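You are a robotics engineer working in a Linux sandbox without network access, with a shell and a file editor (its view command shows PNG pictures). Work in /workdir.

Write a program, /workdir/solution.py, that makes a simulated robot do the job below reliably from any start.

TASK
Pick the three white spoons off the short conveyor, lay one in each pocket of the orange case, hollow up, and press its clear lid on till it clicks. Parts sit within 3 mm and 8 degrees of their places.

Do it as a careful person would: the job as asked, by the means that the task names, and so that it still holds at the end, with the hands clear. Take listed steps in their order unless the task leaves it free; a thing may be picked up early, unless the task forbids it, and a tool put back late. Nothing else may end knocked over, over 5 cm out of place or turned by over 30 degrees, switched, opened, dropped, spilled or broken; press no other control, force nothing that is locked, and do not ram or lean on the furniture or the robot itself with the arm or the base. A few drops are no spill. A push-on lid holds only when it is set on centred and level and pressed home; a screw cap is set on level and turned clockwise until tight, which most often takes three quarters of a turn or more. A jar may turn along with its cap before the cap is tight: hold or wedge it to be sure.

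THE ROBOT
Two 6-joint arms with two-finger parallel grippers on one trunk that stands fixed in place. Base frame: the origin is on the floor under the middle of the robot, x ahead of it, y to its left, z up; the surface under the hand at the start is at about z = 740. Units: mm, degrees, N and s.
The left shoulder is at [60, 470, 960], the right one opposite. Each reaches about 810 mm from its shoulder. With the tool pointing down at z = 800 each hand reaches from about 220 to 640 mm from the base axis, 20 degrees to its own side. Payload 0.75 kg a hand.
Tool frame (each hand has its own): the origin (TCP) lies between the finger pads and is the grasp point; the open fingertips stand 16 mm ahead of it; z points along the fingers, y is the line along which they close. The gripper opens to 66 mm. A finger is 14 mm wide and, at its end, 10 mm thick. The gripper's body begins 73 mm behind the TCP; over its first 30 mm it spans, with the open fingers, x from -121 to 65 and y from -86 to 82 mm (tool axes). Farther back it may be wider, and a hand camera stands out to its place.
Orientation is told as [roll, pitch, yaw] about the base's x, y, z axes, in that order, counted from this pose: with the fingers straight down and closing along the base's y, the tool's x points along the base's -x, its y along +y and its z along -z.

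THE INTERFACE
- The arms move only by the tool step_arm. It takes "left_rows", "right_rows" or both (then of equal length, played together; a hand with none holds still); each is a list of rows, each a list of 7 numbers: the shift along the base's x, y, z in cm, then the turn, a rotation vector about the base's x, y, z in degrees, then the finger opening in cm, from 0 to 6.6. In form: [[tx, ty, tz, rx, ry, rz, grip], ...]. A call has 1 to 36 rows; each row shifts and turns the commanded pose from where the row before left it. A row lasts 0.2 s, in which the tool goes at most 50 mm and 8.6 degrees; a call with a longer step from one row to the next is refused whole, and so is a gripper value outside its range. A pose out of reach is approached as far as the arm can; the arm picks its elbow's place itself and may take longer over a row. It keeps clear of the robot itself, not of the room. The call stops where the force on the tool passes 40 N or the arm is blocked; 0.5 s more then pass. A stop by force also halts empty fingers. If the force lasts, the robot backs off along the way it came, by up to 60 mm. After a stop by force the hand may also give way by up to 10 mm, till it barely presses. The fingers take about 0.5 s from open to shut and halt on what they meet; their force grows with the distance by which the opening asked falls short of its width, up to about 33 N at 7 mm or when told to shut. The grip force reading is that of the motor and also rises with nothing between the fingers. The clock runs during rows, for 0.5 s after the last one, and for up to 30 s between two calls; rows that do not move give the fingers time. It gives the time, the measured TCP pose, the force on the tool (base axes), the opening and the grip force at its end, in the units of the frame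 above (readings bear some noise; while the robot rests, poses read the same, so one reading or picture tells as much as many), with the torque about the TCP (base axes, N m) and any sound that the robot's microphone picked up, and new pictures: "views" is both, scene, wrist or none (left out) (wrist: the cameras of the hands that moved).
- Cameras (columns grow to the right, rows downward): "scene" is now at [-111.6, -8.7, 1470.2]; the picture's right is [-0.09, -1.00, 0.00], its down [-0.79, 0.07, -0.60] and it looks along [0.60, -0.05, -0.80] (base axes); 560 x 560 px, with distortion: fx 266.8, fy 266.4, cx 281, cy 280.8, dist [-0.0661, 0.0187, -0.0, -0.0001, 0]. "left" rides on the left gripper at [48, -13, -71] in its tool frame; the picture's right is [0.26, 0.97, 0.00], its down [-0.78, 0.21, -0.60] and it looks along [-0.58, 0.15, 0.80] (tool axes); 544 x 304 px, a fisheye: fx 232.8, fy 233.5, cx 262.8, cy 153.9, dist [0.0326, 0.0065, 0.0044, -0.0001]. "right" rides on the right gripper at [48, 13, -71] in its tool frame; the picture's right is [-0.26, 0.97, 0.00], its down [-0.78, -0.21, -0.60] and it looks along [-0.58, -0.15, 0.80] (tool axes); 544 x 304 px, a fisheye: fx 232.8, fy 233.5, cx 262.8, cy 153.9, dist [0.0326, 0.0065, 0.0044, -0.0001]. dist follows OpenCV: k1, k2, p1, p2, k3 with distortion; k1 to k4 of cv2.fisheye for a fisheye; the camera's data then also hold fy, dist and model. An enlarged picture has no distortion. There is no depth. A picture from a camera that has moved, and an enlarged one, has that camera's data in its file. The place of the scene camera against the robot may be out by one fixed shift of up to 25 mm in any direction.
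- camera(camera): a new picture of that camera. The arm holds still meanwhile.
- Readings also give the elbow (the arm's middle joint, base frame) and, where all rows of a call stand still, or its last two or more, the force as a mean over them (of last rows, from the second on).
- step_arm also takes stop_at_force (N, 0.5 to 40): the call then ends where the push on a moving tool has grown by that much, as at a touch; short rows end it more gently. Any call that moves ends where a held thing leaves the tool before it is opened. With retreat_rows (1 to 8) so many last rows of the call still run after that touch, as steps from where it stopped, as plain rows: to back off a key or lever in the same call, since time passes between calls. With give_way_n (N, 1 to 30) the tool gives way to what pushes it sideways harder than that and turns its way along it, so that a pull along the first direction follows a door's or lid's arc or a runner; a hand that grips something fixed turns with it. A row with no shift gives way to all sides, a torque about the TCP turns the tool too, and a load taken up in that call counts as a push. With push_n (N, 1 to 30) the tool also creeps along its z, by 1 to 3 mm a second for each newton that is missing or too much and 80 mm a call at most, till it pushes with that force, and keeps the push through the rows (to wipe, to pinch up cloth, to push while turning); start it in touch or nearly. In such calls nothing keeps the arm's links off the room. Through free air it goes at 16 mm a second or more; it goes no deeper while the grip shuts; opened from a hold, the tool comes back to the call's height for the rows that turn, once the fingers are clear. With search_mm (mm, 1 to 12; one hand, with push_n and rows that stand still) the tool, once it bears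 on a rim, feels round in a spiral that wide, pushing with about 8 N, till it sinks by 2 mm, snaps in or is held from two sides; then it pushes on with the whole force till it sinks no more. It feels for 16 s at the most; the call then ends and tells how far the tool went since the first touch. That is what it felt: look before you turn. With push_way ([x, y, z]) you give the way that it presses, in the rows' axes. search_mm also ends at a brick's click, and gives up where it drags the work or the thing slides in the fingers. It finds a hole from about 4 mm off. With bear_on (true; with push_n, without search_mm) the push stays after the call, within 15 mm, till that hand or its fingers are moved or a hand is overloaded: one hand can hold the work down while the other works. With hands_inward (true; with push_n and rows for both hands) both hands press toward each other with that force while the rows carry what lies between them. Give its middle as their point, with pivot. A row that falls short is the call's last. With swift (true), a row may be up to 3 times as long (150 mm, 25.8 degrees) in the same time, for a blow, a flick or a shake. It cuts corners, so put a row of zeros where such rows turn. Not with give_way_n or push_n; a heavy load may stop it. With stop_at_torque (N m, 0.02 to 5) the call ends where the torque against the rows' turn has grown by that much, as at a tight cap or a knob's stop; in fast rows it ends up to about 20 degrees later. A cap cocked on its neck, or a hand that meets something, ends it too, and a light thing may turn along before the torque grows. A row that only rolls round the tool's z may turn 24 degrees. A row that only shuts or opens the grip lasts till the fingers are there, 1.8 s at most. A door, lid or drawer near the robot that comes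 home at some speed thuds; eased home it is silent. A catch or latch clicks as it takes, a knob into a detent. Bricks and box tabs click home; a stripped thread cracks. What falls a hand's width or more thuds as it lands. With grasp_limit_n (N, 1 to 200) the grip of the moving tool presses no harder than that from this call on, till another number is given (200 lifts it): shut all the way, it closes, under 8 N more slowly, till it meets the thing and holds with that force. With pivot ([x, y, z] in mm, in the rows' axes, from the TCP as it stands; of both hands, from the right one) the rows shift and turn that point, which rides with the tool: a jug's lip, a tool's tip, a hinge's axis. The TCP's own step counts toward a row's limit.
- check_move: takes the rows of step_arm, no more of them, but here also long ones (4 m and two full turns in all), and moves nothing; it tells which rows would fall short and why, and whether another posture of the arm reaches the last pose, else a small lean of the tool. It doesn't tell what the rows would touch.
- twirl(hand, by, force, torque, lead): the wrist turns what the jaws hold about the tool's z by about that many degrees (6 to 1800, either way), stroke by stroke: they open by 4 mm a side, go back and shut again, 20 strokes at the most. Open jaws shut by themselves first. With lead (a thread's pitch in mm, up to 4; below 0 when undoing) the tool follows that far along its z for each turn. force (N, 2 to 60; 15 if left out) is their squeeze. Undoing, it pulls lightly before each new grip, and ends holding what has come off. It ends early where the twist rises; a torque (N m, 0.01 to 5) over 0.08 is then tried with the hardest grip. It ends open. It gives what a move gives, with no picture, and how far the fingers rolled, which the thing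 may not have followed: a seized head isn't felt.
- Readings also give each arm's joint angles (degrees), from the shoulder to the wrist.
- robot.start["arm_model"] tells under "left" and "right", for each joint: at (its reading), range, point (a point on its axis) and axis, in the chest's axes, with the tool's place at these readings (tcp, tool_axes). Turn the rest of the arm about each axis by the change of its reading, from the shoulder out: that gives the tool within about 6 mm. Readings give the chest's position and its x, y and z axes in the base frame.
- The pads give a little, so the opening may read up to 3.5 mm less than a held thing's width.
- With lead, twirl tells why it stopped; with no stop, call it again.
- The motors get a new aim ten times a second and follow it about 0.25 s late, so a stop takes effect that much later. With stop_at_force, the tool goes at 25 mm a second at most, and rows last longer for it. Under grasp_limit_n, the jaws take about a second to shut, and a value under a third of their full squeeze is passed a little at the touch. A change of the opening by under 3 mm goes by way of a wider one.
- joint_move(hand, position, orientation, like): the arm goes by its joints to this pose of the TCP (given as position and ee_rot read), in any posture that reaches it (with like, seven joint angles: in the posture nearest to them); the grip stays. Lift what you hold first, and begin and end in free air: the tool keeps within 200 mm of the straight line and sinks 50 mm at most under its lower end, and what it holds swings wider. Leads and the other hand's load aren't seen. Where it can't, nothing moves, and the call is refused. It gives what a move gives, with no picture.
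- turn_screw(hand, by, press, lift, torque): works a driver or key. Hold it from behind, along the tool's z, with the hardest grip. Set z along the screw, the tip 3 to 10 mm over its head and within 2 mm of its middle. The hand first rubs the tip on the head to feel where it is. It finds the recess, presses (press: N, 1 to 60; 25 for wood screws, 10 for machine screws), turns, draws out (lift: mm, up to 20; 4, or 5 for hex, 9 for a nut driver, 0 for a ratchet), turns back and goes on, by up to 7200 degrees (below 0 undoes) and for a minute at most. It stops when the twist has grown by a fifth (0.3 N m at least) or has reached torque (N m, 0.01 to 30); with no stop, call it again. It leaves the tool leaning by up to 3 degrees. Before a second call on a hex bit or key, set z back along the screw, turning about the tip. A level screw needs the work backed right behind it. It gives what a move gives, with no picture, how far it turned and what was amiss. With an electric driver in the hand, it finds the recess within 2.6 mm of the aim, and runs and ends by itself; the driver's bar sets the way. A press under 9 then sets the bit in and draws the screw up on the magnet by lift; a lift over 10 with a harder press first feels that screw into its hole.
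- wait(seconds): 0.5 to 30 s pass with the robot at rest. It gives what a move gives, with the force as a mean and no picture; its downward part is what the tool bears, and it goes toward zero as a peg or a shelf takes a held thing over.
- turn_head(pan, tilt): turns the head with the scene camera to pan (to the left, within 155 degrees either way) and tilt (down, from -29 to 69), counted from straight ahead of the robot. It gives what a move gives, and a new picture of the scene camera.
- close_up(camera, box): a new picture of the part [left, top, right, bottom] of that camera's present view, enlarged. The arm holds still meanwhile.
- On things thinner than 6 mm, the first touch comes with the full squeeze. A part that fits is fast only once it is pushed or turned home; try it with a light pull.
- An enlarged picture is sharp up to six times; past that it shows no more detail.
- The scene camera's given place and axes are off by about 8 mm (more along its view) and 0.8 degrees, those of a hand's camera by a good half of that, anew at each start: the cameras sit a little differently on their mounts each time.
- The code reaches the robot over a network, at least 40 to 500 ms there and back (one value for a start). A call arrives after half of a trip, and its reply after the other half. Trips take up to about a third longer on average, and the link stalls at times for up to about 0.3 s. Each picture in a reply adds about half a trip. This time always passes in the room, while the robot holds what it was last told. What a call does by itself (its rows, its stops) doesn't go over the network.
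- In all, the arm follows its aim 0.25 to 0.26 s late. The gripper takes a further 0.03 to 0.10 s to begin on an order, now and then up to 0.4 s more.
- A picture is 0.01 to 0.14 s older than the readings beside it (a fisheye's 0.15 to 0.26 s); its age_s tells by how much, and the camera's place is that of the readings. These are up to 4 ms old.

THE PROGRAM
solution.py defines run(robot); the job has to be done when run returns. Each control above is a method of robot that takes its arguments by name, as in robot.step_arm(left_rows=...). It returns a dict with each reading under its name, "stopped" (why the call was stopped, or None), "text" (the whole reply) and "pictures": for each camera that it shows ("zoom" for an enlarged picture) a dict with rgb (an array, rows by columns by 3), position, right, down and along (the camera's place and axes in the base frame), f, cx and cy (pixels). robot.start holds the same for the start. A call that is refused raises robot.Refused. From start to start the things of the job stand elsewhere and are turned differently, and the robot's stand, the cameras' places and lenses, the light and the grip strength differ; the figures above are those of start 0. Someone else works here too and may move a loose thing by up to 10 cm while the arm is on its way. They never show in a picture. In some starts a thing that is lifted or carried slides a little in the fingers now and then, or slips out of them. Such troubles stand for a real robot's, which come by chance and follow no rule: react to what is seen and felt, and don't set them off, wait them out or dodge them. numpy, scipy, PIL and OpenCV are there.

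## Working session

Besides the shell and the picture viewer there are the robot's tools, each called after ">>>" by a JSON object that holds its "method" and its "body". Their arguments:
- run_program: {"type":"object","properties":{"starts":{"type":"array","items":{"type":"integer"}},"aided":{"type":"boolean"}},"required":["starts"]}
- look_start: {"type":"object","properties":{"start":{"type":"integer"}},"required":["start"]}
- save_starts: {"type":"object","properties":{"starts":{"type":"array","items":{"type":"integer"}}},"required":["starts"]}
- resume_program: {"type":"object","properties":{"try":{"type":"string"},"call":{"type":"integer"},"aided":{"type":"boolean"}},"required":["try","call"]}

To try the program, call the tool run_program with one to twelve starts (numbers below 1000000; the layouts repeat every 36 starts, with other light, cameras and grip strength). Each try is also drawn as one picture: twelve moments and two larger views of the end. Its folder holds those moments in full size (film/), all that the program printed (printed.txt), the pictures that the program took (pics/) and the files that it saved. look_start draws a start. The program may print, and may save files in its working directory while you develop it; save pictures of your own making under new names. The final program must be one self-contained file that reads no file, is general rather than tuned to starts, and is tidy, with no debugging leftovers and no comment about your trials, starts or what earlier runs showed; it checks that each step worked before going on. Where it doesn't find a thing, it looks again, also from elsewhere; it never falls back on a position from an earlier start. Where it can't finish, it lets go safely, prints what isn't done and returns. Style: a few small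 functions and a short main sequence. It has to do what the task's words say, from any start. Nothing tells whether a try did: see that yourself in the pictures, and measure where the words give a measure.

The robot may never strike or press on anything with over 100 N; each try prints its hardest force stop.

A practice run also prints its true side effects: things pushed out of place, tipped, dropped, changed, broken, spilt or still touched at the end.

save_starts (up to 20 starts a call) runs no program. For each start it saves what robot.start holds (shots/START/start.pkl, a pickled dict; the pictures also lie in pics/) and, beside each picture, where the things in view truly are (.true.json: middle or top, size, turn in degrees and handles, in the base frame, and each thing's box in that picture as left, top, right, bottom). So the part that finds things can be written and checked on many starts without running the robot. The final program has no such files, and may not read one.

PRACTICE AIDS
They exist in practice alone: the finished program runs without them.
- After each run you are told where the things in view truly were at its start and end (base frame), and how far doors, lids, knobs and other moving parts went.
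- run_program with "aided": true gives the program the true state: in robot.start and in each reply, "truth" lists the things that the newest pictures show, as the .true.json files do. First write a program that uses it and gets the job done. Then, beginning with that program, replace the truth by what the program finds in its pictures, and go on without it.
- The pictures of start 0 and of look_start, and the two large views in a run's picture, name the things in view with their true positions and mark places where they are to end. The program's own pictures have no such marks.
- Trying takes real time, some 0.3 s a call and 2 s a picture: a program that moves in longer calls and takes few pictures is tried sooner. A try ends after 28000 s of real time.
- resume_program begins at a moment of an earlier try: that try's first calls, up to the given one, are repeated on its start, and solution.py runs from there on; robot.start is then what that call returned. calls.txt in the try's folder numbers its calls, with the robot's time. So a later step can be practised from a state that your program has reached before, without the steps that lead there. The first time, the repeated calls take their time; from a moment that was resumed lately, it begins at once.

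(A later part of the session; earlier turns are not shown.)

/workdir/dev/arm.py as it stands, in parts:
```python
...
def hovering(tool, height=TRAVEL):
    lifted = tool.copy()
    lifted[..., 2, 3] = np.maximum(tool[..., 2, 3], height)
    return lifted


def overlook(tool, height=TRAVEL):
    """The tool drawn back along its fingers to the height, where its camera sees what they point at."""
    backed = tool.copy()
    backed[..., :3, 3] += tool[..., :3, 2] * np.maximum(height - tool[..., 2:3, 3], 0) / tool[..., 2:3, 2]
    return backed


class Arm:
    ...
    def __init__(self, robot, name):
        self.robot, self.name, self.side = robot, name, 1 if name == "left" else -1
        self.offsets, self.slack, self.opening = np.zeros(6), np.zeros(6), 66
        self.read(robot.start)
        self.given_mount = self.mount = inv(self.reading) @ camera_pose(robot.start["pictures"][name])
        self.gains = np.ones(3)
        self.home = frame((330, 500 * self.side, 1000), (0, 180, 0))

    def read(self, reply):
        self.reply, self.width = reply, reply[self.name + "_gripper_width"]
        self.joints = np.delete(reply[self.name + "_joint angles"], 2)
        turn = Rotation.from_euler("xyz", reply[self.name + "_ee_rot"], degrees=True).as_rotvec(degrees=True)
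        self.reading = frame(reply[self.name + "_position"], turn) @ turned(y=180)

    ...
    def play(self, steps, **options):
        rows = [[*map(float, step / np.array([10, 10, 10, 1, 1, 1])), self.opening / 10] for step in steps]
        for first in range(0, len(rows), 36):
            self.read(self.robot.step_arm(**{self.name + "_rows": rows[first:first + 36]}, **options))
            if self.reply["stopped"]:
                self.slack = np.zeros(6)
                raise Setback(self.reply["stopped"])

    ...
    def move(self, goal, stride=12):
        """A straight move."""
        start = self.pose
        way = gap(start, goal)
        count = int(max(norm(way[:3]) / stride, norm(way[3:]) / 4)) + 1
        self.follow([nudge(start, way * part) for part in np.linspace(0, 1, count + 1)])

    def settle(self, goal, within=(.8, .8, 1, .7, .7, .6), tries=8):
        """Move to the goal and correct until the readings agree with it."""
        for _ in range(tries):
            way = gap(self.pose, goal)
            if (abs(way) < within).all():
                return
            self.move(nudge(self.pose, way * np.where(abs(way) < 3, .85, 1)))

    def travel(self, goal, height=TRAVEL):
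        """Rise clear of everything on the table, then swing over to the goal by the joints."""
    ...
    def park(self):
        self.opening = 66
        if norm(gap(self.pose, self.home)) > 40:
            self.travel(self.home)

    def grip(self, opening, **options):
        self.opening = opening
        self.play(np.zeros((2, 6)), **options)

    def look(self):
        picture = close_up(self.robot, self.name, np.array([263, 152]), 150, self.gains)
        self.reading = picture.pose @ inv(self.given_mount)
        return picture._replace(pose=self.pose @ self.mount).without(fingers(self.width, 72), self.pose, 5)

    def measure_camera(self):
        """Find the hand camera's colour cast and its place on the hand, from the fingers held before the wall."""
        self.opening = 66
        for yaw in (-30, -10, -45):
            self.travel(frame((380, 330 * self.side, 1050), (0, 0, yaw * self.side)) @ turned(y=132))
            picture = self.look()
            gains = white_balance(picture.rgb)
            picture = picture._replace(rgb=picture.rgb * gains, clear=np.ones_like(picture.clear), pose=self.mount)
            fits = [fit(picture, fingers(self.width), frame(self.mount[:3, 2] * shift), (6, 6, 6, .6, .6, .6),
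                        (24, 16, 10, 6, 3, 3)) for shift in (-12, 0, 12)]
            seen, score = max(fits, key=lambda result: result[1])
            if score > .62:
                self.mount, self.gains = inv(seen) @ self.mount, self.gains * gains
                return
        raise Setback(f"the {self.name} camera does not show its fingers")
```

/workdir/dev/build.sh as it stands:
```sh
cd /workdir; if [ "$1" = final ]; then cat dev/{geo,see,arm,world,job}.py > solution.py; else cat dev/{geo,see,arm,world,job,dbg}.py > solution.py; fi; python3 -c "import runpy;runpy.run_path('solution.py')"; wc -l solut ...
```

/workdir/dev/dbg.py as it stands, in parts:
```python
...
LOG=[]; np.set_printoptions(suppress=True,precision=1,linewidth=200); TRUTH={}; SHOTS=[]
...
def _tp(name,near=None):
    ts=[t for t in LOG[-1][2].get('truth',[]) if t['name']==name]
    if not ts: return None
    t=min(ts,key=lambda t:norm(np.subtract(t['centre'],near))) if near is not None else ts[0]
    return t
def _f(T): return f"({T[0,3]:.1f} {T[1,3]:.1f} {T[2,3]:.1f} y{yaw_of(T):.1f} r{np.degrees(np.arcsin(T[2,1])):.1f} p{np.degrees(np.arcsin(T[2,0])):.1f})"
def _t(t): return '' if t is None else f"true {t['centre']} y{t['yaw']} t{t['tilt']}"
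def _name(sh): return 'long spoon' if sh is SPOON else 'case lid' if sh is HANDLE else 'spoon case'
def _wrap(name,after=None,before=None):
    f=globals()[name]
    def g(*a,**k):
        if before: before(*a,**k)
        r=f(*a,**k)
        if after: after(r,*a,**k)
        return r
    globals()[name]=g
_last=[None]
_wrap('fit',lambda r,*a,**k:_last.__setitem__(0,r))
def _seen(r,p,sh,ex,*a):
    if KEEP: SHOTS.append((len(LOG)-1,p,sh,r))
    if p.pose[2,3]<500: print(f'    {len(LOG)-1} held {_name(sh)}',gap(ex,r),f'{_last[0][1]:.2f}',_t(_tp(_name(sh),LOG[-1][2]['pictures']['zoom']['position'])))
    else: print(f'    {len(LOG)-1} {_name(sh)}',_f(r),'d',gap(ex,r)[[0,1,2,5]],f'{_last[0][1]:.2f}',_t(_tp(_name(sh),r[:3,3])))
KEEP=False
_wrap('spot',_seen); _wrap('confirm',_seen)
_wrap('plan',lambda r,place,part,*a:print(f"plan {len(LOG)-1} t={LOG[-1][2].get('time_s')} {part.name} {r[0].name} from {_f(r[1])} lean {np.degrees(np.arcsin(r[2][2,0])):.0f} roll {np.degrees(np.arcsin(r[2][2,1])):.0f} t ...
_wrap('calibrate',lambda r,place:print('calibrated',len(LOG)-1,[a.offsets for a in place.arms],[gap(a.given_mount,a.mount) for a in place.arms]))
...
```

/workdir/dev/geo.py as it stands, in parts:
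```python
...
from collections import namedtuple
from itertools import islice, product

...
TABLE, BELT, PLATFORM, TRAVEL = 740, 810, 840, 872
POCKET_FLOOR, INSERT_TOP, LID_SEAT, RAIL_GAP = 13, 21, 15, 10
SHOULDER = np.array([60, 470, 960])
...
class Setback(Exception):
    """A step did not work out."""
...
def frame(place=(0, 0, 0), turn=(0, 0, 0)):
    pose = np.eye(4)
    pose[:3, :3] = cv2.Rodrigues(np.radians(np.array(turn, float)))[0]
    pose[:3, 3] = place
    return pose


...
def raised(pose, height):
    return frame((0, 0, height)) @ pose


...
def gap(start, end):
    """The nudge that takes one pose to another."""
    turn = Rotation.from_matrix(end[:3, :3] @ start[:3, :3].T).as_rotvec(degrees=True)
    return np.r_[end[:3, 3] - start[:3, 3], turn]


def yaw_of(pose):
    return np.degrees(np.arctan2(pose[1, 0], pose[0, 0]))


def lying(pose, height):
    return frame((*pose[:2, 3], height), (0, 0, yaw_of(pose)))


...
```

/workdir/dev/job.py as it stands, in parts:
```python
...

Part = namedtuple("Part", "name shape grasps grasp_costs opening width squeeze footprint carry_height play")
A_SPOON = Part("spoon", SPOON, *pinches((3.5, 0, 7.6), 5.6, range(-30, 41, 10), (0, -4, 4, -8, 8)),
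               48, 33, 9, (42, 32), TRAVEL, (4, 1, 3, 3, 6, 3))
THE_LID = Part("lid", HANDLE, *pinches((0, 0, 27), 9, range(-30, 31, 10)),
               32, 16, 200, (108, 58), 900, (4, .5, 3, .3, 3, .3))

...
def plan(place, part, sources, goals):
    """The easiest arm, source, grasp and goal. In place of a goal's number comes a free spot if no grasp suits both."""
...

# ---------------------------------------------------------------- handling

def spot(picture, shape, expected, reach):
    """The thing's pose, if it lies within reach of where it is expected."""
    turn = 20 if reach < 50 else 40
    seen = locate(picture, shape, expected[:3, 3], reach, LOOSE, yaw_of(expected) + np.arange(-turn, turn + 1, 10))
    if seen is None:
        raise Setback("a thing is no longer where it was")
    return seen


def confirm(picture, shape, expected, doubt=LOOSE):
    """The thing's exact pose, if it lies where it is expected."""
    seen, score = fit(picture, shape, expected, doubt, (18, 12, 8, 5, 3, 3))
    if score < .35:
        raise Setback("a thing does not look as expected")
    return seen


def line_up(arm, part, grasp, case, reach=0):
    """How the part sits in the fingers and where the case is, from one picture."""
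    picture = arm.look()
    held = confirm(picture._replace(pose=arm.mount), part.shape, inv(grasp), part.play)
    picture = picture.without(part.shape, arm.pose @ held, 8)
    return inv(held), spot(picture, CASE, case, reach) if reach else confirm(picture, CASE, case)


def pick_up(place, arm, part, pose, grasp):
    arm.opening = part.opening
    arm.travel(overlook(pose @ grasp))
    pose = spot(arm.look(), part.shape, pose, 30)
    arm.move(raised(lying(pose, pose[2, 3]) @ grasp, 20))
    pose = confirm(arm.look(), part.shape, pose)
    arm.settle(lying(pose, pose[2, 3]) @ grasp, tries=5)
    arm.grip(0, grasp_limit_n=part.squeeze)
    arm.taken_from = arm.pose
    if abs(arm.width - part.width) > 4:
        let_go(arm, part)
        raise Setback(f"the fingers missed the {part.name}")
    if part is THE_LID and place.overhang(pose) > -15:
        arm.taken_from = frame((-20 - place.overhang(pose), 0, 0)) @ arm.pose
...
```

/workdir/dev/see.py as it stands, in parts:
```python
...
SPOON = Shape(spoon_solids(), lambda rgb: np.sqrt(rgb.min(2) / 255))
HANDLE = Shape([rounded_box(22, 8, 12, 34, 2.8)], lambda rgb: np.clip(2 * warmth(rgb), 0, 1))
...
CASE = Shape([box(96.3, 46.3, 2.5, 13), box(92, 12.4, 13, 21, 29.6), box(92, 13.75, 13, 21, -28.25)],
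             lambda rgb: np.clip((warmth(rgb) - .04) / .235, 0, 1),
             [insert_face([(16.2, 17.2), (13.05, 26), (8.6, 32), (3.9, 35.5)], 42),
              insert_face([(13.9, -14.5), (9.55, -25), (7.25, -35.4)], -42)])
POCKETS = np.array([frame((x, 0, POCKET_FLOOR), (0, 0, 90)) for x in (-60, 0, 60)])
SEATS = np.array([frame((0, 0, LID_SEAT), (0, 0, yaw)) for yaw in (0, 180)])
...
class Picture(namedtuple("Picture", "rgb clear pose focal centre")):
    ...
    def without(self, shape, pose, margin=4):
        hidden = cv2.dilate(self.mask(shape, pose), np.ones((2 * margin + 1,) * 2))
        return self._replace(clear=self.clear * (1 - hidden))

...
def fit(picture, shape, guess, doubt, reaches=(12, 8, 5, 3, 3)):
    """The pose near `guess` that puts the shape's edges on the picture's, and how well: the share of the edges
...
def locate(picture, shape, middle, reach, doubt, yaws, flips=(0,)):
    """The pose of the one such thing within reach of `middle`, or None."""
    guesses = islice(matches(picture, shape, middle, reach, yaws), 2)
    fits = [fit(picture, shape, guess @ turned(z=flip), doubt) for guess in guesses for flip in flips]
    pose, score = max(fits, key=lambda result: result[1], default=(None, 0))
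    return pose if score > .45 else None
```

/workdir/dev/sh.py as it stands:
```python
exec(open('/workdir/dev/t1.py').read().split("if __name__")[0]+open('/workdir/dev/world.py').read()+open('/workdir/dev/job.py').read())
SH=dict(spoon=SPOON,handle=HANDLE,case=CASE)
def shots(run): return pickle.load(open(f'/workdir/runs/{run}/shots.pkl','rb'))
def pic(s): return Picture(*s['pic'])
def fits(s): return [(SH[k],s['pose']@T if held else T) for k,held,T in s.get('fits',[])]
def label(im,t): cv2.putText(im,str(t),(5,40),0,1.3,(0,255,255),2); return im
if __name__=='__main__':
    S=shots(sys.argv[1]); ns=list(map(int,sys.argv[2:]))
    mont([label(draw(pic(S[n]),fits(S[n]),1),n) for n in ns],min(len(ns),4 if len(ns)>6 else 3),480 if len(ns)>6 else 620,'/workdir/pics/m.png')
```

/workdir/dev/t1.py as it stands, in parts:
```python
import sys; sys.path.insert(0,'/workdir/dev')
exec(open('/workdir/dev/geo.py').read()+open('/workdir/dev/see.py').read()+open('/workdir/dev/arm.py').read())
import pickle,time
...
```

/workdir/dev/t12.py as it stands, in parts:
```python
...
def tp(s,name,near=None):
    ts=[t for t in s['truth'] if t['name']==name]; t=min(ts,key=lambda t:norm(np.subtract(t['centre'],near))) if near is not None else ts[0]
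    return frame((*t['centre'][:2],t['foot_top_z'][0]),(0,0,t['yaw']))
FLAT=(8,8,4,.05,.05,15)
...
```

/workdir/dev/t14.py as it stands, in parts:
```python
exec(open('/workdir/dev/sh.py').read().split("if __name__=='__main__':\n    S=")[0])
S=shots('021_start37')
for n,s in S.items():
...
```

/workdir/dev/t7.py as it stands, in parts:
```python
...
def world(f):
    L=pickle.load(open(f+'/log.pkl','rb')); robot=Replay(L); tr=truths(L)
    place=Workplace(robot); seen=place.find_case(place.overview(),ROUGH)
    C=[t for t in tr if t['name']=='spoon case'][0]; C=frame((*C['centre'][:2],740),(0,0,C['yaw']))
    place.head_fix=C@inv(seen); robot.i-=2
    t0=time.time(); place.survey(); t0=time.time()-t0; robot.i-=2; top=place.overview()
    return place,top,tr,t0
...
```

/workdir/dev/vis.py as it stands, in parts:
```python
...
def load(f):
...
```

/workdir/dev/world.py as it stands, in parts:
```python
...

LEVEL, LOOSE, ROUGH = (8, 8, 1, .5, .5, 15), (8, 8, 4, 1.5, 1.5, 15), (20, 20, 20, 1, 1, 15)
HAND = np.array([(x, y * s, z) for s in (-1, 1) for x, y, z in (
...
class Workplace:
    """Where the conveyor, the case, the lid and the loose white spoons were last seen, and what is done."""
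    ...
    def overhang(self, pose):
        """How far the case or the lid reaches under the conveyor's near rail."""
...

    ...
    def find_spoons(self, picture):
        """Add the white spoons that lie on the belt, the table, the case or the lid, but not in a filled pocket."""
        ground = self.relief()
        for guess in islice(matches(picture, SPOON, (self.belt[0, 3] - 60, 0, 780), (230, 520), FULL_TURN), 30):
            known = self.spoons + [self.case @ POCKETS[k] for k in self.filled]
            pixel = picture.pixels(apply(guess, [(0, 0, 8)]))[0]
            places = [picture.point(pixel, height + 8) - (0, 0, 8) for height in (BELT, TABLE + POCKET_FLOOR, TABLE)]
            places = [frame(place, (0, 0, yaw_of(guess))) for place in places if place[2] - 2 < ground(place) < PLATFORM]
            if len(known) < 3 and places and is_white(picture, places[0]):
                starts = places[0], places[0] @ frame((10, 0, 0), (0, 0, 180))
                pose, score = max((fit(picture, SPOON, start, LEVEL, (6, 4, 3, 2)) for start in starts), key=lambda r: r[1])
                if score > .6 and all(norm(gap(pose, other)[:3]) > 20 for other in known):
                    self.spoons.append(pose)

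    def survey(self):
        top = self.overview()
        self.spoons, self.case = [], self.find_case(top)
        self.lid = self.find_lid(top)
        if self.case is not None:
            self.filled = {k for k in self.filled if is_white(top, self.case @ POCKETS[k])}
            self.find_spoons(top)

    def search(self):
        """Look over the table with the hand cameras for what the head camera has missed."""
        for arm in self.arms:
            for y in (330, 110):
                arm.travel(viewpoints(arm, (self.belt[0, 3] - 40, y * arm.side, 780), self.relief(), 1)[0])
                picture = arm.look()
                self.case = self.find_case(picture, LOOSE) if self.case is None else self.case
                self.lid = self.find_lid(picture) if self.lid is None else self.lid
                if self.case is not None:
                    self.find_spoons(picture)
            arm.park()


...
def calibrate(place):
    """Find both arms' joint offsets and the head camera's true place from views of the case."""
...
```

View /workdir/pics/m.png

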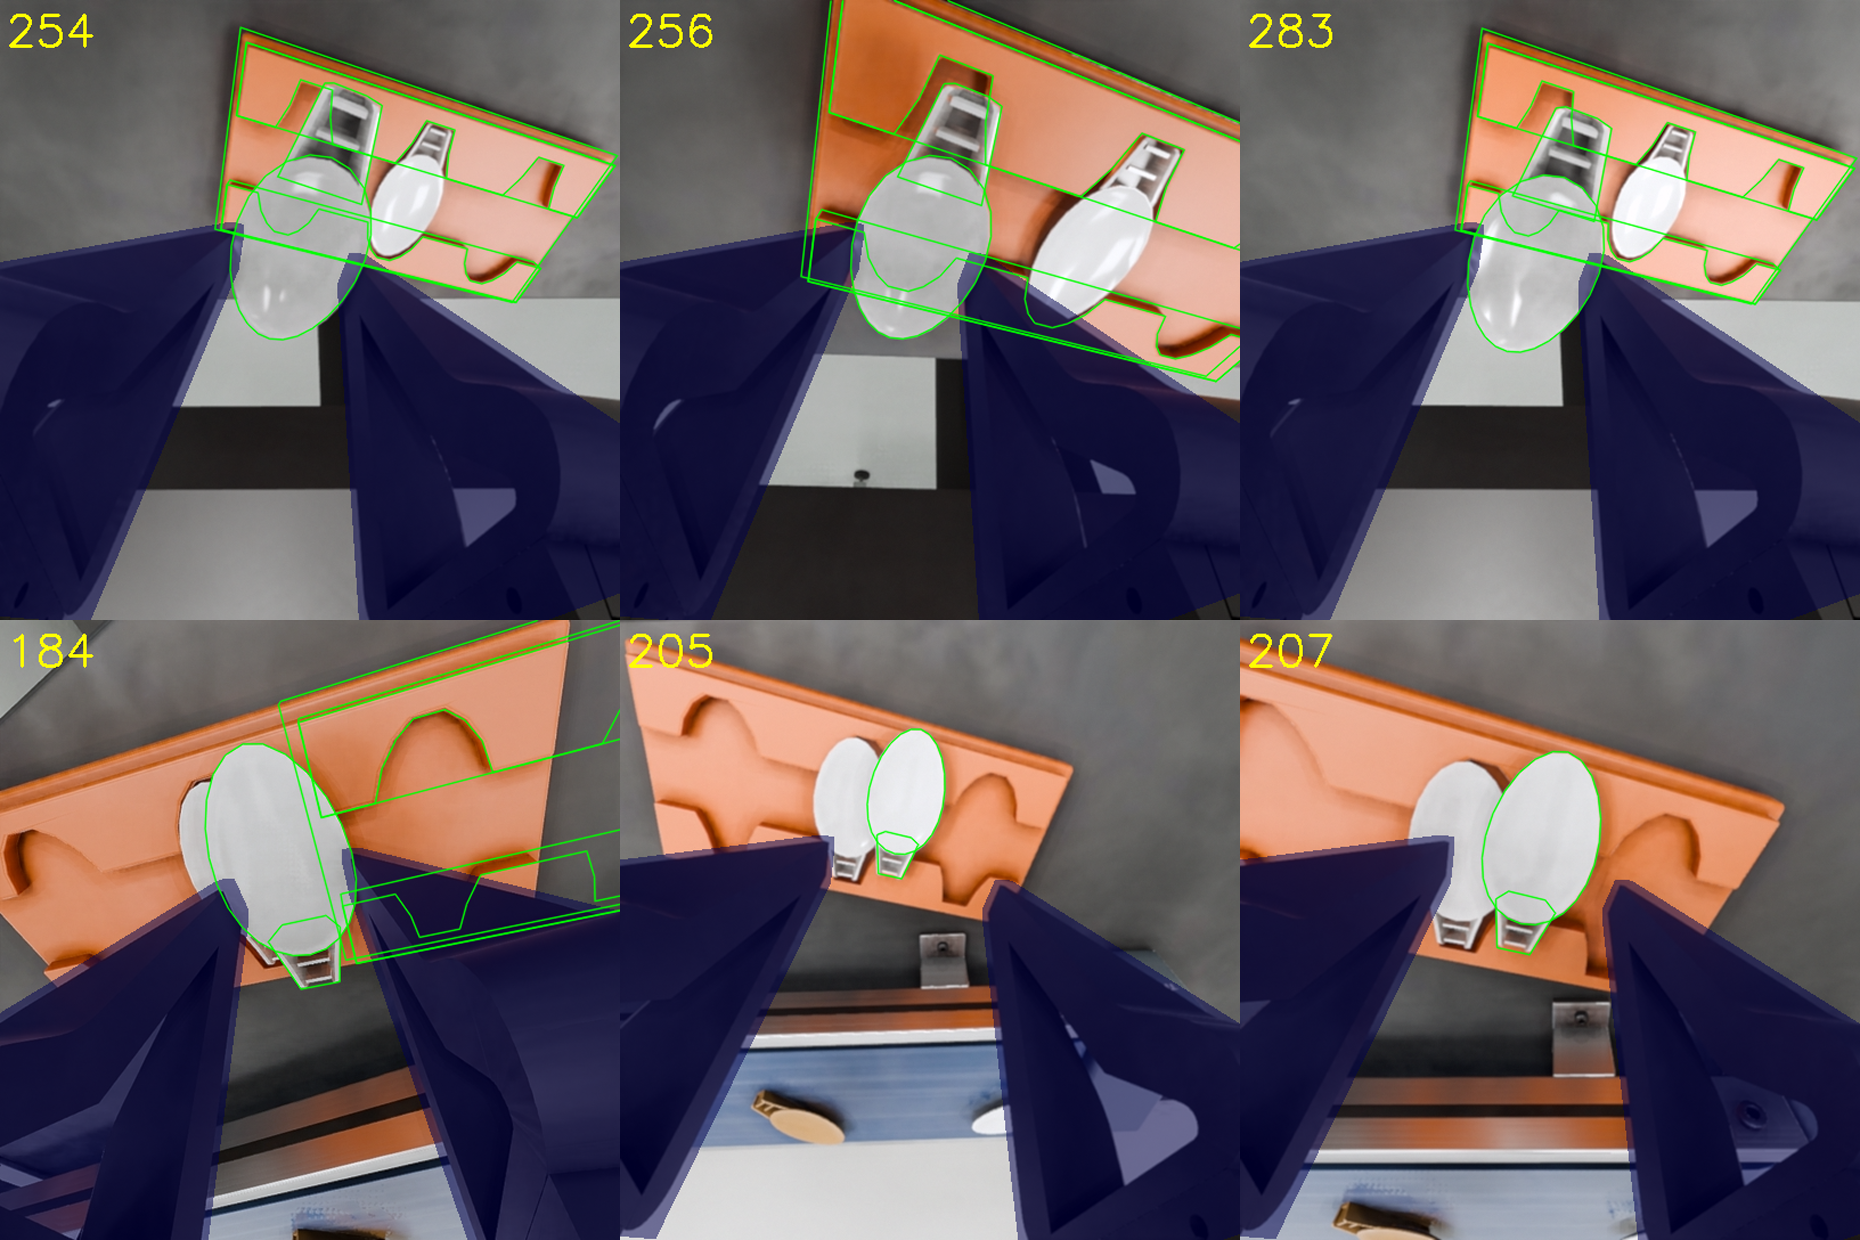

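```bash
cd /workdir && python3 - <<'E'
import re
def sub(f,a,b):
    s=open(f).read(); assert s.count(a)==1,(f,a,s.count(a)); open(f,'w').write(s.replace(a,b))
sub('dev/geo.py','POCKET_FLOOR, INSERT_TOP, LID_SEAT, RAIL_GAP = 13, 21, 15, 10','POCKET_FLOOR, INSERT_TOP, LID_SEAT, RAIL_GAP = 14, 21, 15, 10')
sub('dev/see.py','return pose if score > .45 else None','return pose if score > (.45 if shape is SPOON else .53) else None')
sub('dev/arm.py','if score > .62:','if score > .5:')
sub('dev/arm.py','''self.offsets, self.slack, self.opening = np.zeros(6), np.zeros(6), 66''','''self.offsets, self.slack, self.opening = np.zeros(6), np.zeros(6), 66
        self.load = self.taken_from = None''')
sub('dev/world.py','LEVEL, LOOSE, ROUGH = (8, 8, 1, .5, .5, 15), (8, 8, 4, 1.5, 1.5, 15), (20, 20, 20, 1, 1, 15)',
'''LEVEL, FLAT = (8, 8, 1, .5, .5, 15), (8, 8, 4, .05, .05, 15)
LOOSE, ROUGH = (8, 8, 4, 1.5, 1.5, 15), (20, 20, 20, 1, 1, 15)''')
sub('dev/world.py','if score > .6 and all','if score > .48 and all')
sub('dev/world.py','''        if self.case is not None:
            self.filled = {k''','''        if self.lid is not None:
            top = top.without(HANDLE, self.lid)
        if self.case is not None:
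            self.filled = {k''')
s=open('dev/job.py').read()
s=s.replace('32, 16, 200, (108, 58), 900, (4, .5, 3, .3, 3, .3))','32, 16, 200, (108, 58), 900, (4, .5, 4, .1, .1, .3))')
s=s[:s.index('# ---------------------------------------------------------------- handling')]+'''# ---------------------------------------------------------------- handling

def spot(picture, shape, expected):
    """The thing's pose, if it lies near where it is expected."""
    seen = locate(picture, shape, expected[:3, 3], 30, LOOSE, yaw_of(expected) + np.arange(-20, 21, 10))
    if seen is None:
        raise Setback("a thing is no longer where it was")
    return seen


def confirm(picture, shape, expected, doubt=LOOSE, least=.42):
    """The thing's exact pose, if it lies where it is expected."""
    seen, score = fit(picture, shape, expected, doubt, (18, 12, 8, 5, 3, 3))
    if score < least:
        raise Setback("a thing does not look as expected")
    return seen


def line_up(arm, grasp, case):
    """How the load sits in the fingers and where the case is, from one picture."""
    picture = arm.look()
    held = confirm(picture._replace(pose=arm.mount), arm.load.shape, inv(grasp), arm.load.play, .2)
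    return inv(held), confirm(picture.without(arm.load.shape, arm.pose @ held, 8), CASE, case, FLAT)


def pick_up(place, arm, part, pose, grasp):
    arm.opening = part.opening
    arm.travel(overlook(pose @ grasp))
    pose = spot(arm.look(), part.shape, pose)
    arm.move(raised(lying(pose, pose[2, 3]) @ grasp, 20))
    pose = confirm(arm.look(), part.shape, pose)
    arm.settle(lying(pose, pose[2, 3]) @ grasp, tries=5)
    arm.grip(0, grasp_limit_n=part.squeeze)
    arm.load, arm.taken_from = part, arm.pose
    if abs(arm.width - part.width) > 4:
        let_go(arm)
        raise Setback(f"the fingers missed the {part.name}")
    if part is THE_LID and place.overhang(pose) > -15:
        arm.taken_from = frame((-20 - place.overhang(pose), 0, 0)) @ arm.pose
        arm.move(raised(arm.pose, 4))
        arm.move(raised(arm.taken_from, 4), stride=6)


def let_go(arm):
    opening, arm.load = arm.load.release, None
    arm.grip(opening)
    arm.move(raised(arm.pose, 35))


def set_down(arm, tool):
    arm.travel(hovering(tool, arm.load.carry_height), arm.load.carry_height)
    try:
        arm.move(raised(tool, 14))
        arm.settle(raised(tool, 2), within=1.5, tries=2)
    finally:
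        let_go(arm)


def put_back(place):
    """Return to where it was taken from whatever a hand still holds."""
    for arm in place.arms:
        if arm.load and arm.width > arm.load.width / 2:
            set_down(arm, arm.taken_from)
        arm.load = None


def lay_in(place, arm, grasp, pocket):
    """Lay the held spoon in a pocket and check that it has gone down into it."""
    arm.travel(overlook(place.case @ pocket @ grasp))
    grasp, case = line_up(arm, grasp, place.case)
    arm.move(raised(case @ pocket @ grasp, 25))
    grasp, case = line_up(arm, grasp, case)
    goal = case @ pocket @ frame((.4, 0, 0)) @ grasp
    arm.settle(raised(goal, 11), within=(.8, .8, 1.8, .7, .7, .8))
    arm.settle(raised(goal, 2.5), within=(1.2, 1.2, 2, 2, 2, 2), tries=3)
    let_go(arm)
    picture = arm.look()
    goal = confirm(picture, CASE, case, FLAT) @ pocket
    miss = gap(goal, confirm(picture, SPOON, goal))
    if norm(miss[:2]) > 2.4 or norm(miss[2:] / (3, 6, 6, 6), np.inf) > 1:
        raise Setback("the spoon has not gone down into its pocket")


def hook_on(arm, case, tool, corner):
    """Lower one corner of the lid past the case's corner, draw the lid against it, and level it."""
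    def at(offset, height, tilt):
        return case @ frame((*offset * corner, height), np.array([-3.2 * corner[1], 1.6 * corner[0], 0]) * tilt) @ tool

    arm.settle(at(3.5, 15, 1), within=(1, 1, 1.8, .7, .7, .6))
    arm.settle(at(3.5, 7, 1), within=1.5, tries=3)
    for goal in (at(-4, 6.5, 1), at(-5, 6.5, 1), at(-6.5, -1, 0)):
        arm.move(goal, stride=2)


def press(arm):
    """Press down until the lid clicks, and ease off again; tell whether it clicked."""
    clicked = False
    for force in (22, 30):
        if not clicked:
            arm.play(np.zeros((12, 6)), push_n=force, push_way=[0, 0, -1])
            clicked = "snap" in str(arm.reply.get("heard"))
    arm.play(np.zeros((10, 6)), push_n=2, push_way=[0, 0, -1])
    return clicked


def press_on(place, arm, grasp, seat):
    """Set the held lid on the case, by one corner after another until it sinks onto its seat, and press it home."""
    case = place.case
    for corner in np.array([(1, 1), (-1, -1), (-1, 1), (1, -1)]) * np.sign(case[0, 1]):
        arm.travel(overlook(case @ seat @ grasp, THE_LID.carry_height), THE_LID.carry_height)
        grasp, case = line_up(arm, grasp, case)
        arm.move(raised(case @ seat @ grasp, 62))
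        grasp, case = line_up(arm, grasp, case)
        hook_on(arm, case, seat @ grasp, corner)
        if gap(case @ seat @ grasp, arm.pose)[2] < 5.5 and press(arm):
            return let_go(arm)
    raise Setback("the lid does not click")


def draw_case_out(place):
    """Slide the case from under the conveyor's rail with closed fingers, so that the lid can be set on it."""
    between_pockets = frame((30 * np.sign(place.case[0, 0]), 0, POCKET_FLOOR), (0, 0, 90))
    arm, _, grasp, _ = plan(place, A_SPOON, [place.case @ between_pockets], [place.case @ between_pockets])
    arm.opening = 0
    arm.travel(overlook(place.case @ between_pockets @ grasp))
    case = confirm(arm.look().without(place.conveyor, place.belt), CASE, place.case, FLAT)
    arm.move(raised(case @ between_pockets @ grasp, 15))
    arm.settle(case @ between_pockets @ grasp, within=1.2, tries=4)
    pull = case[:3, 1] * -np.sign(case[0, 1])
    arm.move(frame(pull * (10 + (place.overhang(place.case) + RAIL_GAP + 6) / 1.25)) @ arm.pose, stride=3)
    arm.move(frame(pull * -4 + (0, 0, 15)) @ arm.pose)


def bring(place, part, sources, goals, deliver):
    """Take one part to one of its places in the case and return that goal's number, or take it part of the way."""
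    arm, source, grasp, goal = plan(place, part, sources, place.case @ goals)
    pick_up(place, arm, part, source, grasp)
    if np.ndim(goal):
        return set_down(arm, goal @ grasp)
    deliver(place, arm, grasp, goals[goal])
    return goal


# ---------------------------------------------------------------- the job

def advance(place):
    """Look at the table and take the next step; tell whether the job is done."""
    put_back(place)
    if not place.calibrated:
        calibrate(place)
    place.survey()
    if place.lacks_something():
        place.search()
    if place.lacks_something():
        raise Setback("the case, the lid or a white spoon is not to be seen")
    if place.closed and norm(gap(place.case, place.lid)[:2]) < 8:
        return True
    place.closed, empty = False, [k for k in range(3) if k not in place.filled]
    if place.overhang(place.case) > -RAIL_GAP:
        draw_case_out(place)
    elif empty:
        goal = bring(place, A_SPOON, place.spoons, POCKETS[empty], lay_in)
        place.filled |= set() if goal is None else {empty[goal]}
    else:
        place.closed = bring(place, THE_LID, [place.lid], SEATS, press_on) is not None
    return False


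def run(robot):
    place = Workplace(robot)
    for _ in range(30):
        try:
            if advance(place):
                print("Done: the three white spoons are in the case and its lid has clicked on.")
                return
        except (Setback, robot.Refused) as setback:
            print("Starting the step again:", setback)
    with suppress(Setback, robot.Refused):
        put_back(place)
        for arm in place.arms:
            arm.park()
    print(f"Not done: {len(place.filled)} of 3 spoons are in their pockets, and the lid is not pressed on.")
'''
s=s.replace('grasp_costs opening width','grasp_costs opening release width').replace('48, 33, 9,','48, 44, 33, 9,').replace('32, 16, 200','32, 40, 16, 200')
open('dev/job.py','w').write(s)
sub('dev/geo.py','from itertools','from contextlib import suppress\nfrom itertools')
sub('dev/world.py','''        if self.case is not None:
            self.filled = {k''','''        if self.case is not None and not self.closed:
            self.filled = {k''')
sub('dev/world.py','''    def search(self):''','''    def lacks_something(self):
        return self.case is None or (self.lid is None if len(self.filled) == 3 else not self.spoons)

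    def search(self):''')
s=open('dev/dbg.py').read()
s=s.replace("def _seen(r,p,sh,ex,*a):","def _seen(r,p,sh,ex,*a):")
s=s.replace("_last=[None]\n_wrap('fit',lambda r,*a,**k:_last.__setitem__(0,r))","_last=[None]; _fits=[]\n_wrap('fit',lambda r,*a,**k:(_last.__setitem__(0,r),_fits.append(r)))")
s=s.replace("    if KEEP: SHOTS","    _last[0]=next((f for f in _fits[::-1] if f[0] is r),_last[0])\n    if KEEP: SHOTS")
s=s.replace("_wrap('spot',_seen); _wrap('confirm',_seen)","""def _watch(name):
    f=globals()[name]
    def g(p,sh,ex,*a):
        try: r=f(p,sh,ex,*a)
        except Setback:
            print(f'    {len(LOG)-1} FAILED',name,_name(sh),'expected',_f(ex),'last',_f(_fits[-1][0]),f'{_fits[-1][1]:.2f}',_t(_tp(_name(sh),ex[:3,3])))
            if KEEP: SHOTS.append((len(LOG)-1,p,sh,_fits[-1][0]))
            raise
        _seen(r,p,sh,ex); return r
    globals()[name]=g
_watch('spot'); _watch('confirm')
def _now(): return next(r['time_s'] for _,_,r in LOG[::-1] if 'time_s' in r)
_sv=Workplace.survey
def _survey(s):
    _sv(s); print('survey',len(LOG)-1,_now(),'case',s.case is not None and _f(s.case),'lid',s.lid is not None and _f(s.lid),[tuple(T[:3,3].round().astype(int).tolist()) for T in s.spoons],s.filled)
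Workplace.survey=_survey""").replace("t={LOG[-1][2].get('time_s')} ","")
open('dev/dbg.py','w').write(s)
E
cat > dev/t15.py <<'E'
exec(open('/workdir/dev/sh.py').read().split("if __name__=='__main__':\n    S=")[0])
S=shots('021_start37')
def tp(s,name,near=None):
    ts=[t for t in s['truth'] if t['name']==name]; t=min(ts,key=lambda t:norm(np.subtract(t['centre'],near))) if near is not None else ts[0]
    return frame((*t['centre'][:2],t['foot_top_z'][0]),(0,0,t['yaw']))
for n in (59,84,113,137,165,265,292,317,344):
    s=S[n]; p=pic(s); C=tp(s,'spoon case'); sp=s['fits'][1][2]; Tt=tp(s,'long spoon',sp[:3,3])
    c=confirm(p,CASE,frame((1.5,3.5,0))@C,FLAT,0); k=np.argmin([norm(gap(c@P,sp)[:2]) for P in POCKETS]); g=c@POCKETS[k]
    print(n,gap(g,confirm(p,SPOON,g,LOOSE,0)).round(1),'true',gap(C@POCKETS[k],Tt).round(1))
E
OMP_NUM_THREADS=1 python3 dev/t15.py; OMP_NUM_THREADS=1 python3 dev/t7.py 020; bash dev/build.sh
```

```text
59 [-2.4  1.7 -0.8  0.  -0.1 -7.9] true [ 6.5 27.   1.   0.   0.   1. ]
84 [ 1.1  2.3  1.1  0.1  0.2 -4.3] true [ 1.5  2.7  0.   0.   0.  -4. ]
113 [-1.6  4.1 -2.   0.   0.2 -0.4] true [ 7.5 28.   1.   0.   0.   1. ]
137 [-0.2  1.9  0.8  0.2  0.1 -1.6] true [ 0.  2.  0.  0.  0. -2.]
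165 [-0.9  0.3  0.9  0.2  0.1  2.1] true [-1.  0.  0.  0.  0.  2.]
265 [ 0.5 -0.5  0.7 -0.1 -0.1  2.4] true [ 0.5 -0.2  0.   0.   0.   2. ]
292 [-0.4  1.7  0.3 -0.3 -0.1 -0.2] true [-0.5  1.8  0.   0.   0.   0. ]
317 [-3.6 -1.   1.3 -0.1  0.2 -0.4] true [-3.5 -1.8  0.   0.   0.   0. ]
344 [-0.6 -0.4  1.3 -0.   0.1  0.1] true [-0.5 -0.8  0.   0.   0.   0. ]
108  cas[0, 0, 0] lid[0, 2, -179] spoo[-1, 1, 0] spoo[0, -1, 1] spoo[-1, 2, 0] [543.   2.] 25 -9 4.4
115  cas[0, 0, 0] lid[1, 2, 3] spoo[-1, -2, 0] spoo[-2, 0, 0] spoo[-1, 2, 0] [492. -96.] 23 -15 3.7
116  cas[0, 0, 0] lid[3, 1, 1] spoo[0, 1, 0] spoo[2, 2, 0] spoo[-1, 2, 2] [493.  55.] 25 -4 3.5
119  cas[0, 0, 0] lid[0, 2, 180] spoo[-2, -2, 0] spoo[-2, 1, 1] spoo[-3, 2, -1] [491.   4.] -25 31 3.1
120  cas[0, 0, 0] lid[-2, 6, -179] spoo[-4, 0, 0] spoo[-2, -1, 0] spoo[-6, 4, -1] [489. -46.] 21 20 2.7
122  cas[0, 0, 0] lid[-1, 5, 178] spoo[-3, 4, 0] spoo[-1, 1, 0] spoo[-2, 2, 0] [491.   4.] 14 9 2.7
125  cas[0, 0, 0] lid[-2, 5, -180] spoo[-7, 2, -1] spoo[-6, 4, 1] spoo[-6, -4, 0] [537.  52.] -46 6 2.7
136  cas[0, 0, 0] lid[-1, 2, -180] spoo[-4, 0, 0] spoo[-2, -2, 0] spoo[-5, 2, 0] [489.   3.] 11 13 2.7
138  cas[0, 0, 0] lid[-1, 3, 3] spoo[-3, 0, 0] spoo[-3, 1, 0] [540.   2.] -25 -17 5.3
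139  cas[0, 0, 0] lid[1, 6, 180] spoo[-3, 8, 0] spoo[-6, 2, 0] spoo[-4, 5, 1] [489.   8.] -12 30 3.0
141  cas[0, 0, 0] lid[0, 4, 180] spoo[-2, 3, 0] spoo[-2, 4, -1] spoo[-3, 0, 6] [541. -98.] -5 34 2.6
143  cas[0, 0, 0] lid[-3, 6, 179] spoo[-6, 1, 0] spoo[-8, 5, -1] spoo[-5, -2, -1] [536. -44.] -7 22 2.6
910 solution.py
```

>>> {"method": "run_program", "body": {"starts": [36,38,39,47], "aided": true}}

```text
start 36: the program ran to its end; ended at 2438 s after 741 calls; force stops 0; side effects: none; picture: runs/022_start36/film.png
truly, at the start (base frame, mm): spoon case middle [417.0, 81.0, 750.0], turned 116.0 degrees; long spoon middle [556.0, 189.0, 814.0], turned -52.0 degrees; long spoon middle [550.0, -5.0, 814.0], turned 162.0 degrees; long spoon middle [525.0, -105.0, 814.0], turned -65.0 degrees; case lid middle [398.0, -163.0, 757.0], turned -105.0 degrees; long scorched spoon middle [550.0, -200.0, 814.0], turned -160.0 degrees; long scorched spoon middle [555.0, 95.0, 814.0], turned 38.0 degrees
truly, at the end (base frame, mm): spoon case middle [417.0, 81.0, 750.0], turned 116.0 degrees; long spoon middle [556.0, 189.0, 814.0], turned -52.0 degrees; long spoon middle [550.0, -5.0, 814.0], turned 162.0 degrees; long spoon middle [525.0, -105.0, 814.0], turned -65.0 degrees; case lid middle [398.0, -163.0, 757.0], turned -105.0 degrees; long scorched spoon middle [550.0, -200.0, 814.0], turned -160.0 degrees; door lever middle [722.0, 661.0, 1021.0], turned to -0.0 degrees (shut 0.0, open 40.0)
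truly, parts that move: door lever turns from 0 (shut) to 40 (open) degrees: -0 at the start, -0 to -0 on the way, -0 at the end
Starting the step again: the right camera does not show the case
Starting the step again: the right camera does not show the case
Starting the step again: the right camera does not show the case
Starting the step again: the right camera does not show the case
Starting the step again: the right camera does not show the case
Starting the step again: the right camera does not show the case
Starting the step again: the right camera does not show the case
Starting the step again: the left camera does not show the case
Starting the step again: the right camera does not show the case
Starting the step again: the left camera does not show the case
Starting the step again: the right camera does not show the case
Starting the step again: the right camera does not show the case
Starting the step again: the right camera does not show the case
Starting the step again: the left camera does not show the case
Starting the step again: the left camera does not show the case
Starting the step again: the left camera does not show the case
Starting the step again: the left camera does not show the case
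Starting the step again: the right camera does not show the case
Starting the step again: the left camera does not show the case
Starting the step again: the right camera does not show the case
Starting the step again: the right camera does not show the case
Starting the step again: the right camera does not show the case
Starting the step again: the right camera does not show the case
Starting the step again: the right camera does not show the case
Starting the step again: the right camera does not show the case
Starting the step again: the right camera does not show the case
Starting the step again: the right camera does not show the case
Starting the step again: the right camera does not show the case
Starting the step again: the left camera does not show the case
Starting the step again: the right camera does not show the case
Not done: 0 of 3 spoons are in their pockets, and the lid is not pressed on.

start 38: the program ran to its end; ended at 1270 s after 486 calls; force stops 0; side effects: trial reject0 was pushed out of place; picture: runs/022_start38/film.png
truly, at the start (base frame, mm): spoon case middle [394.0, 132.0, 750.0], turned -78.0 degrees; long spoon middle [505.0, 223.0, 814.0], turned 130.0 degrees; long spoon middle [536.0, -11.0, 814.0], turned -14.0 degrees; long spoon middle [542.0, -92.0, 814.0], turned -66.0 degrees; case lid middle [403.0, -107.0, 757.0], turned -90.0 degrees; long scorched spoon middle [555.0, 95.0, 814.0], turned 38.0 degrees
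truly, at the end (base frame, mm): spoon case middle [378.0, 135.0, 750.0], turned -77.0 degrees; long spoon middle [366.0, 196.0, 758.0], turned 13.0 degrees; long spoon middle [392.0, 78.0, 758.0], turned 13.0 degrees; long spoon middle [378.0, 136.0, 758.0], turned 13.0 degrees; case lid middle [378.0, 135.0, 771.0], turned -77.0 degrees; long scorched spoon middle [550.0, -200.0, 814.0], turned -160.0 degrees; door lever middle [722.0, 662.0, 1021.0], turned to -0.0 degrees (shut 0.0, open 40.0)
truly, parts that move: door lever turns from 0 (shut) to 40 (open) degrees: -0 at the start, -0 to -0 on the way, -0 at the end
not to be seen
survey 308 771.9 case False lid (388.6 138.8 740.0 y99.6 r-0.0 p0.0) [] {0, 1, 2}
Starting the step again: the case, the lid or a white spoon is not to be seen
survey 320 805.5 case False lid (388.6 138.8 740.0 y99.7 r-0.0 p0.0) [] {0, 1, 2}
Starting the step again: the case, the lid or a white spoon is not to be seen
survey 332 839.2 case False lid (388.6 138.8 740.0 y99.6 r-0.0 p0.0) [] {0, 1, 2}
Starting the step again: the case, the lid or a white spoon is not to be seen
survey 344 872.6 case False lid (388.6 138.7 740.0 y99.6 r-0.0 p0.0) [] {0, 1, 2}
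Starting the step again: the case, the lid or a white spoon is not to be seen
survey 356 905.1 case False lid (388.6 138.8 740.0 y99.6 r-0.0 p0.0) [] {0, 1, 2}
Starting the step again: the case, the lid or a white spoon is not to be seen
survey 368 938.4 case False lid (388.6 138.8 740.0 y99.7 r-0.0 p0.0) [] {0, 1, 2}
Starting the step again: the case, the lid or a white spoon is not to be seen
survey 380 972.0 case False lid (388.6 138.8 740.0 y99.6 r-0.0 p0.0) [] {0, 1, 2}
Starting the step again: the case, the lid or a white spoon is not to be seen
survey 392 1005.0 case False lid (388.6 138.8 740.0 y99.6 r-0.0 p0.0) [] {0, 1, 2}
Starting the step again: the case, the lid or a white spoon is not to be seen
survey 404 1038.5 case False lid (388.6 138.8 740.0 y99.7 r-0.0 p0.0) [] {0, 1, 2}
Starting the step again: the case, the lid or a white spoon is not to be seen
survey 416 1071.3 case False lid (388.6 138.8 740.0 y99.6 r-0.0 p0.0) [] {0, 1, 2}
Starting the step again: the case, the lid or a white spoon is not to be seen
survey 428 1103.5 case False lid (388.6 138.8 740.0 y99.6 r-0.0 p0.0) [] {0, 1, 2}
Starting the step again: the case, the lid or a white spoon is not to be seen
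survey 440 1137.2 case False lid (388.6 138.8 740.0 y99.7 r-0.0 p0.0) [] {0, 1, 2}
Starting the step again: the case, the lid or a white spoon is not to be seen
survey 452 1170.2 case False lid (388.6 138.8 740.0 y99.6 r-0.0 p0.0) [] {0, 1, 2}
Starting the step again: the case, the lid or a white spoon is not to be seen
survey 464 1203.7 case False lid (388.6 138.8 740.0 y99.7 r-0.0 p0.0) [] {0, 1, 2}
Starting the step again: the case, the lid or a white spoon is not to be seen
survey 476 1236.2 case False lid (388.6 138.8 740.0 y99.6 r-0.0 p0.0) [] {0, 1, 2}
Starting the step again: the case, the lid or a white spoon is not to be seen
Not done: 3 of 3 spoons are in their pockets, and the lid is not pressed on.

start 39: the program ran to its end; ended at 1044 s after 480 calls; force stops 0; side effects: none; picture: runs/022_start39/film.png
truly, at the start (base frame, mm): spoon case middle [386.0, 166.0, 750.0], turned -91.0 degrees; long spoon middle [532.0, 363.0, 814.0], turned -51.0 degrees; long spoon middle [544.0, 109.0, 814.0], turned -83.0 degrees; long spoon middle [554.0, 24.0, 814.0], turned 162.0 degrees; case lid middle [373.0, -141.0, 757.0], turned 90.0 degrees; long scorched spoon middle [555.0, 195.0, 814.0], turned 38.0 degrees; long scorched spoon middle [550.0, -100.0, 814.0], turned -160.0 degrees
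truly, at the end (base frame, mm): spoon case middle [381.0, 165.0, 750.0], turned -91.0 degrees; long spoon middle [385.0, 227.0, 758.0], turned 0.0 degrees; long spoon middle [379.0, 104.0, 758.0], turned -2.0 degrees; long spoon middle [381.0, 165.0, 758.0], turned -2.0 degrees; case lid middle [381.0, 165.0, 771.0], turned 89.0 degrees; long scorched spoon middle [555.0, 195.0, 814.0], turned 38.0 degrees
oon is not to be seen
survey 302 629.0 case False lid (392.5 167.1 740.0 y89.6 r-0.0 p0.0) [] {0, 1, 2}
Starting the step again: the case, the lid or a white spoon is not to be seen
survey 314 655.4 case False lid (392.5 167.1 740.0 y89.8 r-0.0 p0.0) [] {0, 1, 2}
Starting the step again: the case, the lid or a white spoon is not to be seen
survey 326 682.9 case False lid (392.4 167.1 740.0 y89.9 r-0.0 p0.0) [] {0, 1, 2}
Starting the step again: the case, the lid or a white spoon is not to be seen
survey 338 710.8 case False lid (392.5 167.1 740.0 y89.7 r-0.0 p0.0) [] {0, 1, 2}
Starting the step again: the case, the lid or a white spoon is not to be seen
survey 350 738.5 case False lid (392.4 167.1 740.0 y89.8 r-0.0 p0.0) [] {0, 1, 2}
Starting the step again: the case, the lid or a white spoon is not to be seen
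survey 362 766.5 case False lid (392.4 167.1 740.0 y90.1 r-0.0 p0.0) [] {0, 1, 2}
Starting the step again: the case, the lid or a white spoon is not to be seen
survey 374 795.5 case False lid (392.5 167.1 740.0 y89.6 r-0.0 p0.0) [] {0, 1, 2}
Starting the step again: the case, the lid or a white spoon is not to be seen
survey 386 823.5 case False lid (392.4 167.1 740.0 y90.0 r-0.0 p0.0) [] {0, 1, 2}
Starting the step again: the case, the lid or a white spoon is not to be seen
survey 398 851.3 case False lid (392.5 167.1 740.0 y89.6 r-0.0 p0.0) [] {0, 1, 2}
Starting the step again: the case, the lid or a white spoon is not to be seen
survey 410 878.9 case False lid (392.5 167.1 740.0 y89.8 r-0.0 p0.0) [] {0, 1, 2}
Starting the step again: the case, the lid or a white spoon is not to be seen
survey 422 906.4 case False lid (392.5 167.1 740.0 y90.2 r-0.0 p0.0) [] {0, 1, 2}
Starting the step again: the case, the lid or a white spoon is not to be seen
survey 434 934.3 case False lid (392.4 167.1 740.0 y89.8 r-0.0 p0.0) [] {0, 1, 2}
Starting the step again: the case, the lid or a white spoon is not to be seen
survey 446 961.5 case False lid (392.4 167.1 740.0 y89.9 r-0.0 p0.0) [] {0, 1, 2}
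Starting the step again: the case, the lid or a white spoon is not to be seen
survey 458 988.9 case False lid (392.4 167.1 740.0 y90.0 r-0.0 p0.0) [] {0, 1, 2}
Starting the step again: the case, the lid or a white spoon is not to be seen
survey 470 1017.0 case False lid (392.4 167.1 740.0 y90.0 r-0.0 p0.0) [] {0, 1, 2}
Starting the step again: the case, the lid or a white spoon is not to be seen
Not done: 3 of 3 spoons are in their pockets, and the lid is not pressed on.

start 47: the program ran to its end; ended at 2428 s after 847 calls; force stops 0; side effects: none; picture: runs/022_start47/film.png
truly, at the start (base frame, mm): spoon case middle [342.0, 88.0, 750.0], turned -84.0 degrees; long spoon middle [472.0, 222.0, 814.0], turned -85.0 degrees; long spoon middle [454.0, 10.0, 814.0], turned 108.0 degrees; long spoon middle [484.0, -104.0, 814.0], turned -85.0 degrees; case lid middle [375.0, -136.0, 757.0], turned -112.0 degrees; long scorched spoon middle [500.0, -200.0, 814.0], turned -160.0 degrees; long scorched spoon middle [505.0, 95.0, 814.0], turned 38.0 degrees
truly, at the end (base frame, mm): spoon case middle [342.0, 88.0, 750.0], turned -84.0 degrees; long spoon middle [472.0, 222.0, 814.0], turned -85.0 degrees; long spoon middle [454.0, 10.0, 814.0], turned 108.0 degrees; long spoon middle [484.0, -104.0, 814.0], turned -85.0 degrees; case lid middle [375.0, -136.0, 757.0], turned -112.0 degrees; door lever middle [672.0, 661.0, 1021.0], turned to -0.0 degrees (shut 0.0, open 40.0); long scorched spoon middle [500.0, -200.0, 814.0], turned -160.0 degrees
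truly, parts that move: door lever turns from 0 (shut) to 40 (open) degrees: -0 at the start, -0 to -0 on the way, -0 at the end
Starting the step again: the views of the case do not agree
Starting the step again: the views of the case do not agree
Starting the step again: the views of the case do not agree
Starting the step again: the views of the case do not agree
Starting the step again: the views of the case do not agree
Starting the step again: the views of the case do not agree
Starting the step again: the views of the case do not agree
Starting the step again: the views of the case do not agree
Starting the step again: the views of the case do not agree
Starting the step again: the views of the case do not agree
Starting the step again: the views of the case do not agree
Starting the step again: the views of the case do not agree
Starting the step again: the views of the case do not agree
Starting the step again: the views of the case do not agree
Starting the step again: the views of the case do not agree
Starting the step again: the views of the case do not agree
Starting the step again: the views of the case do not agree
Starting the step again: the views of the case do not agree
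Starting the step again: the views of the case do not agree
Starting the step again: the views of the case do not agree
Starting the step again: the views of the case do not agree
Starting the step again: the views of the case do not agree
Starting the step again: the views of the case do not agree
Starting the step again: the views of the case do not agree
Starting the step again: the views of the case do not agree
Starting the step again: the views of the case do not agree
Starting the step again: the views of the case do not agree
Starting the step again: the views of the case do not agree
Starting the step again: the views of the case do not agree
Starting the step again: the views of the case do not agree
Not done: 0 of 3 spoons are in their pockets, and the lid is not pressed on.
```

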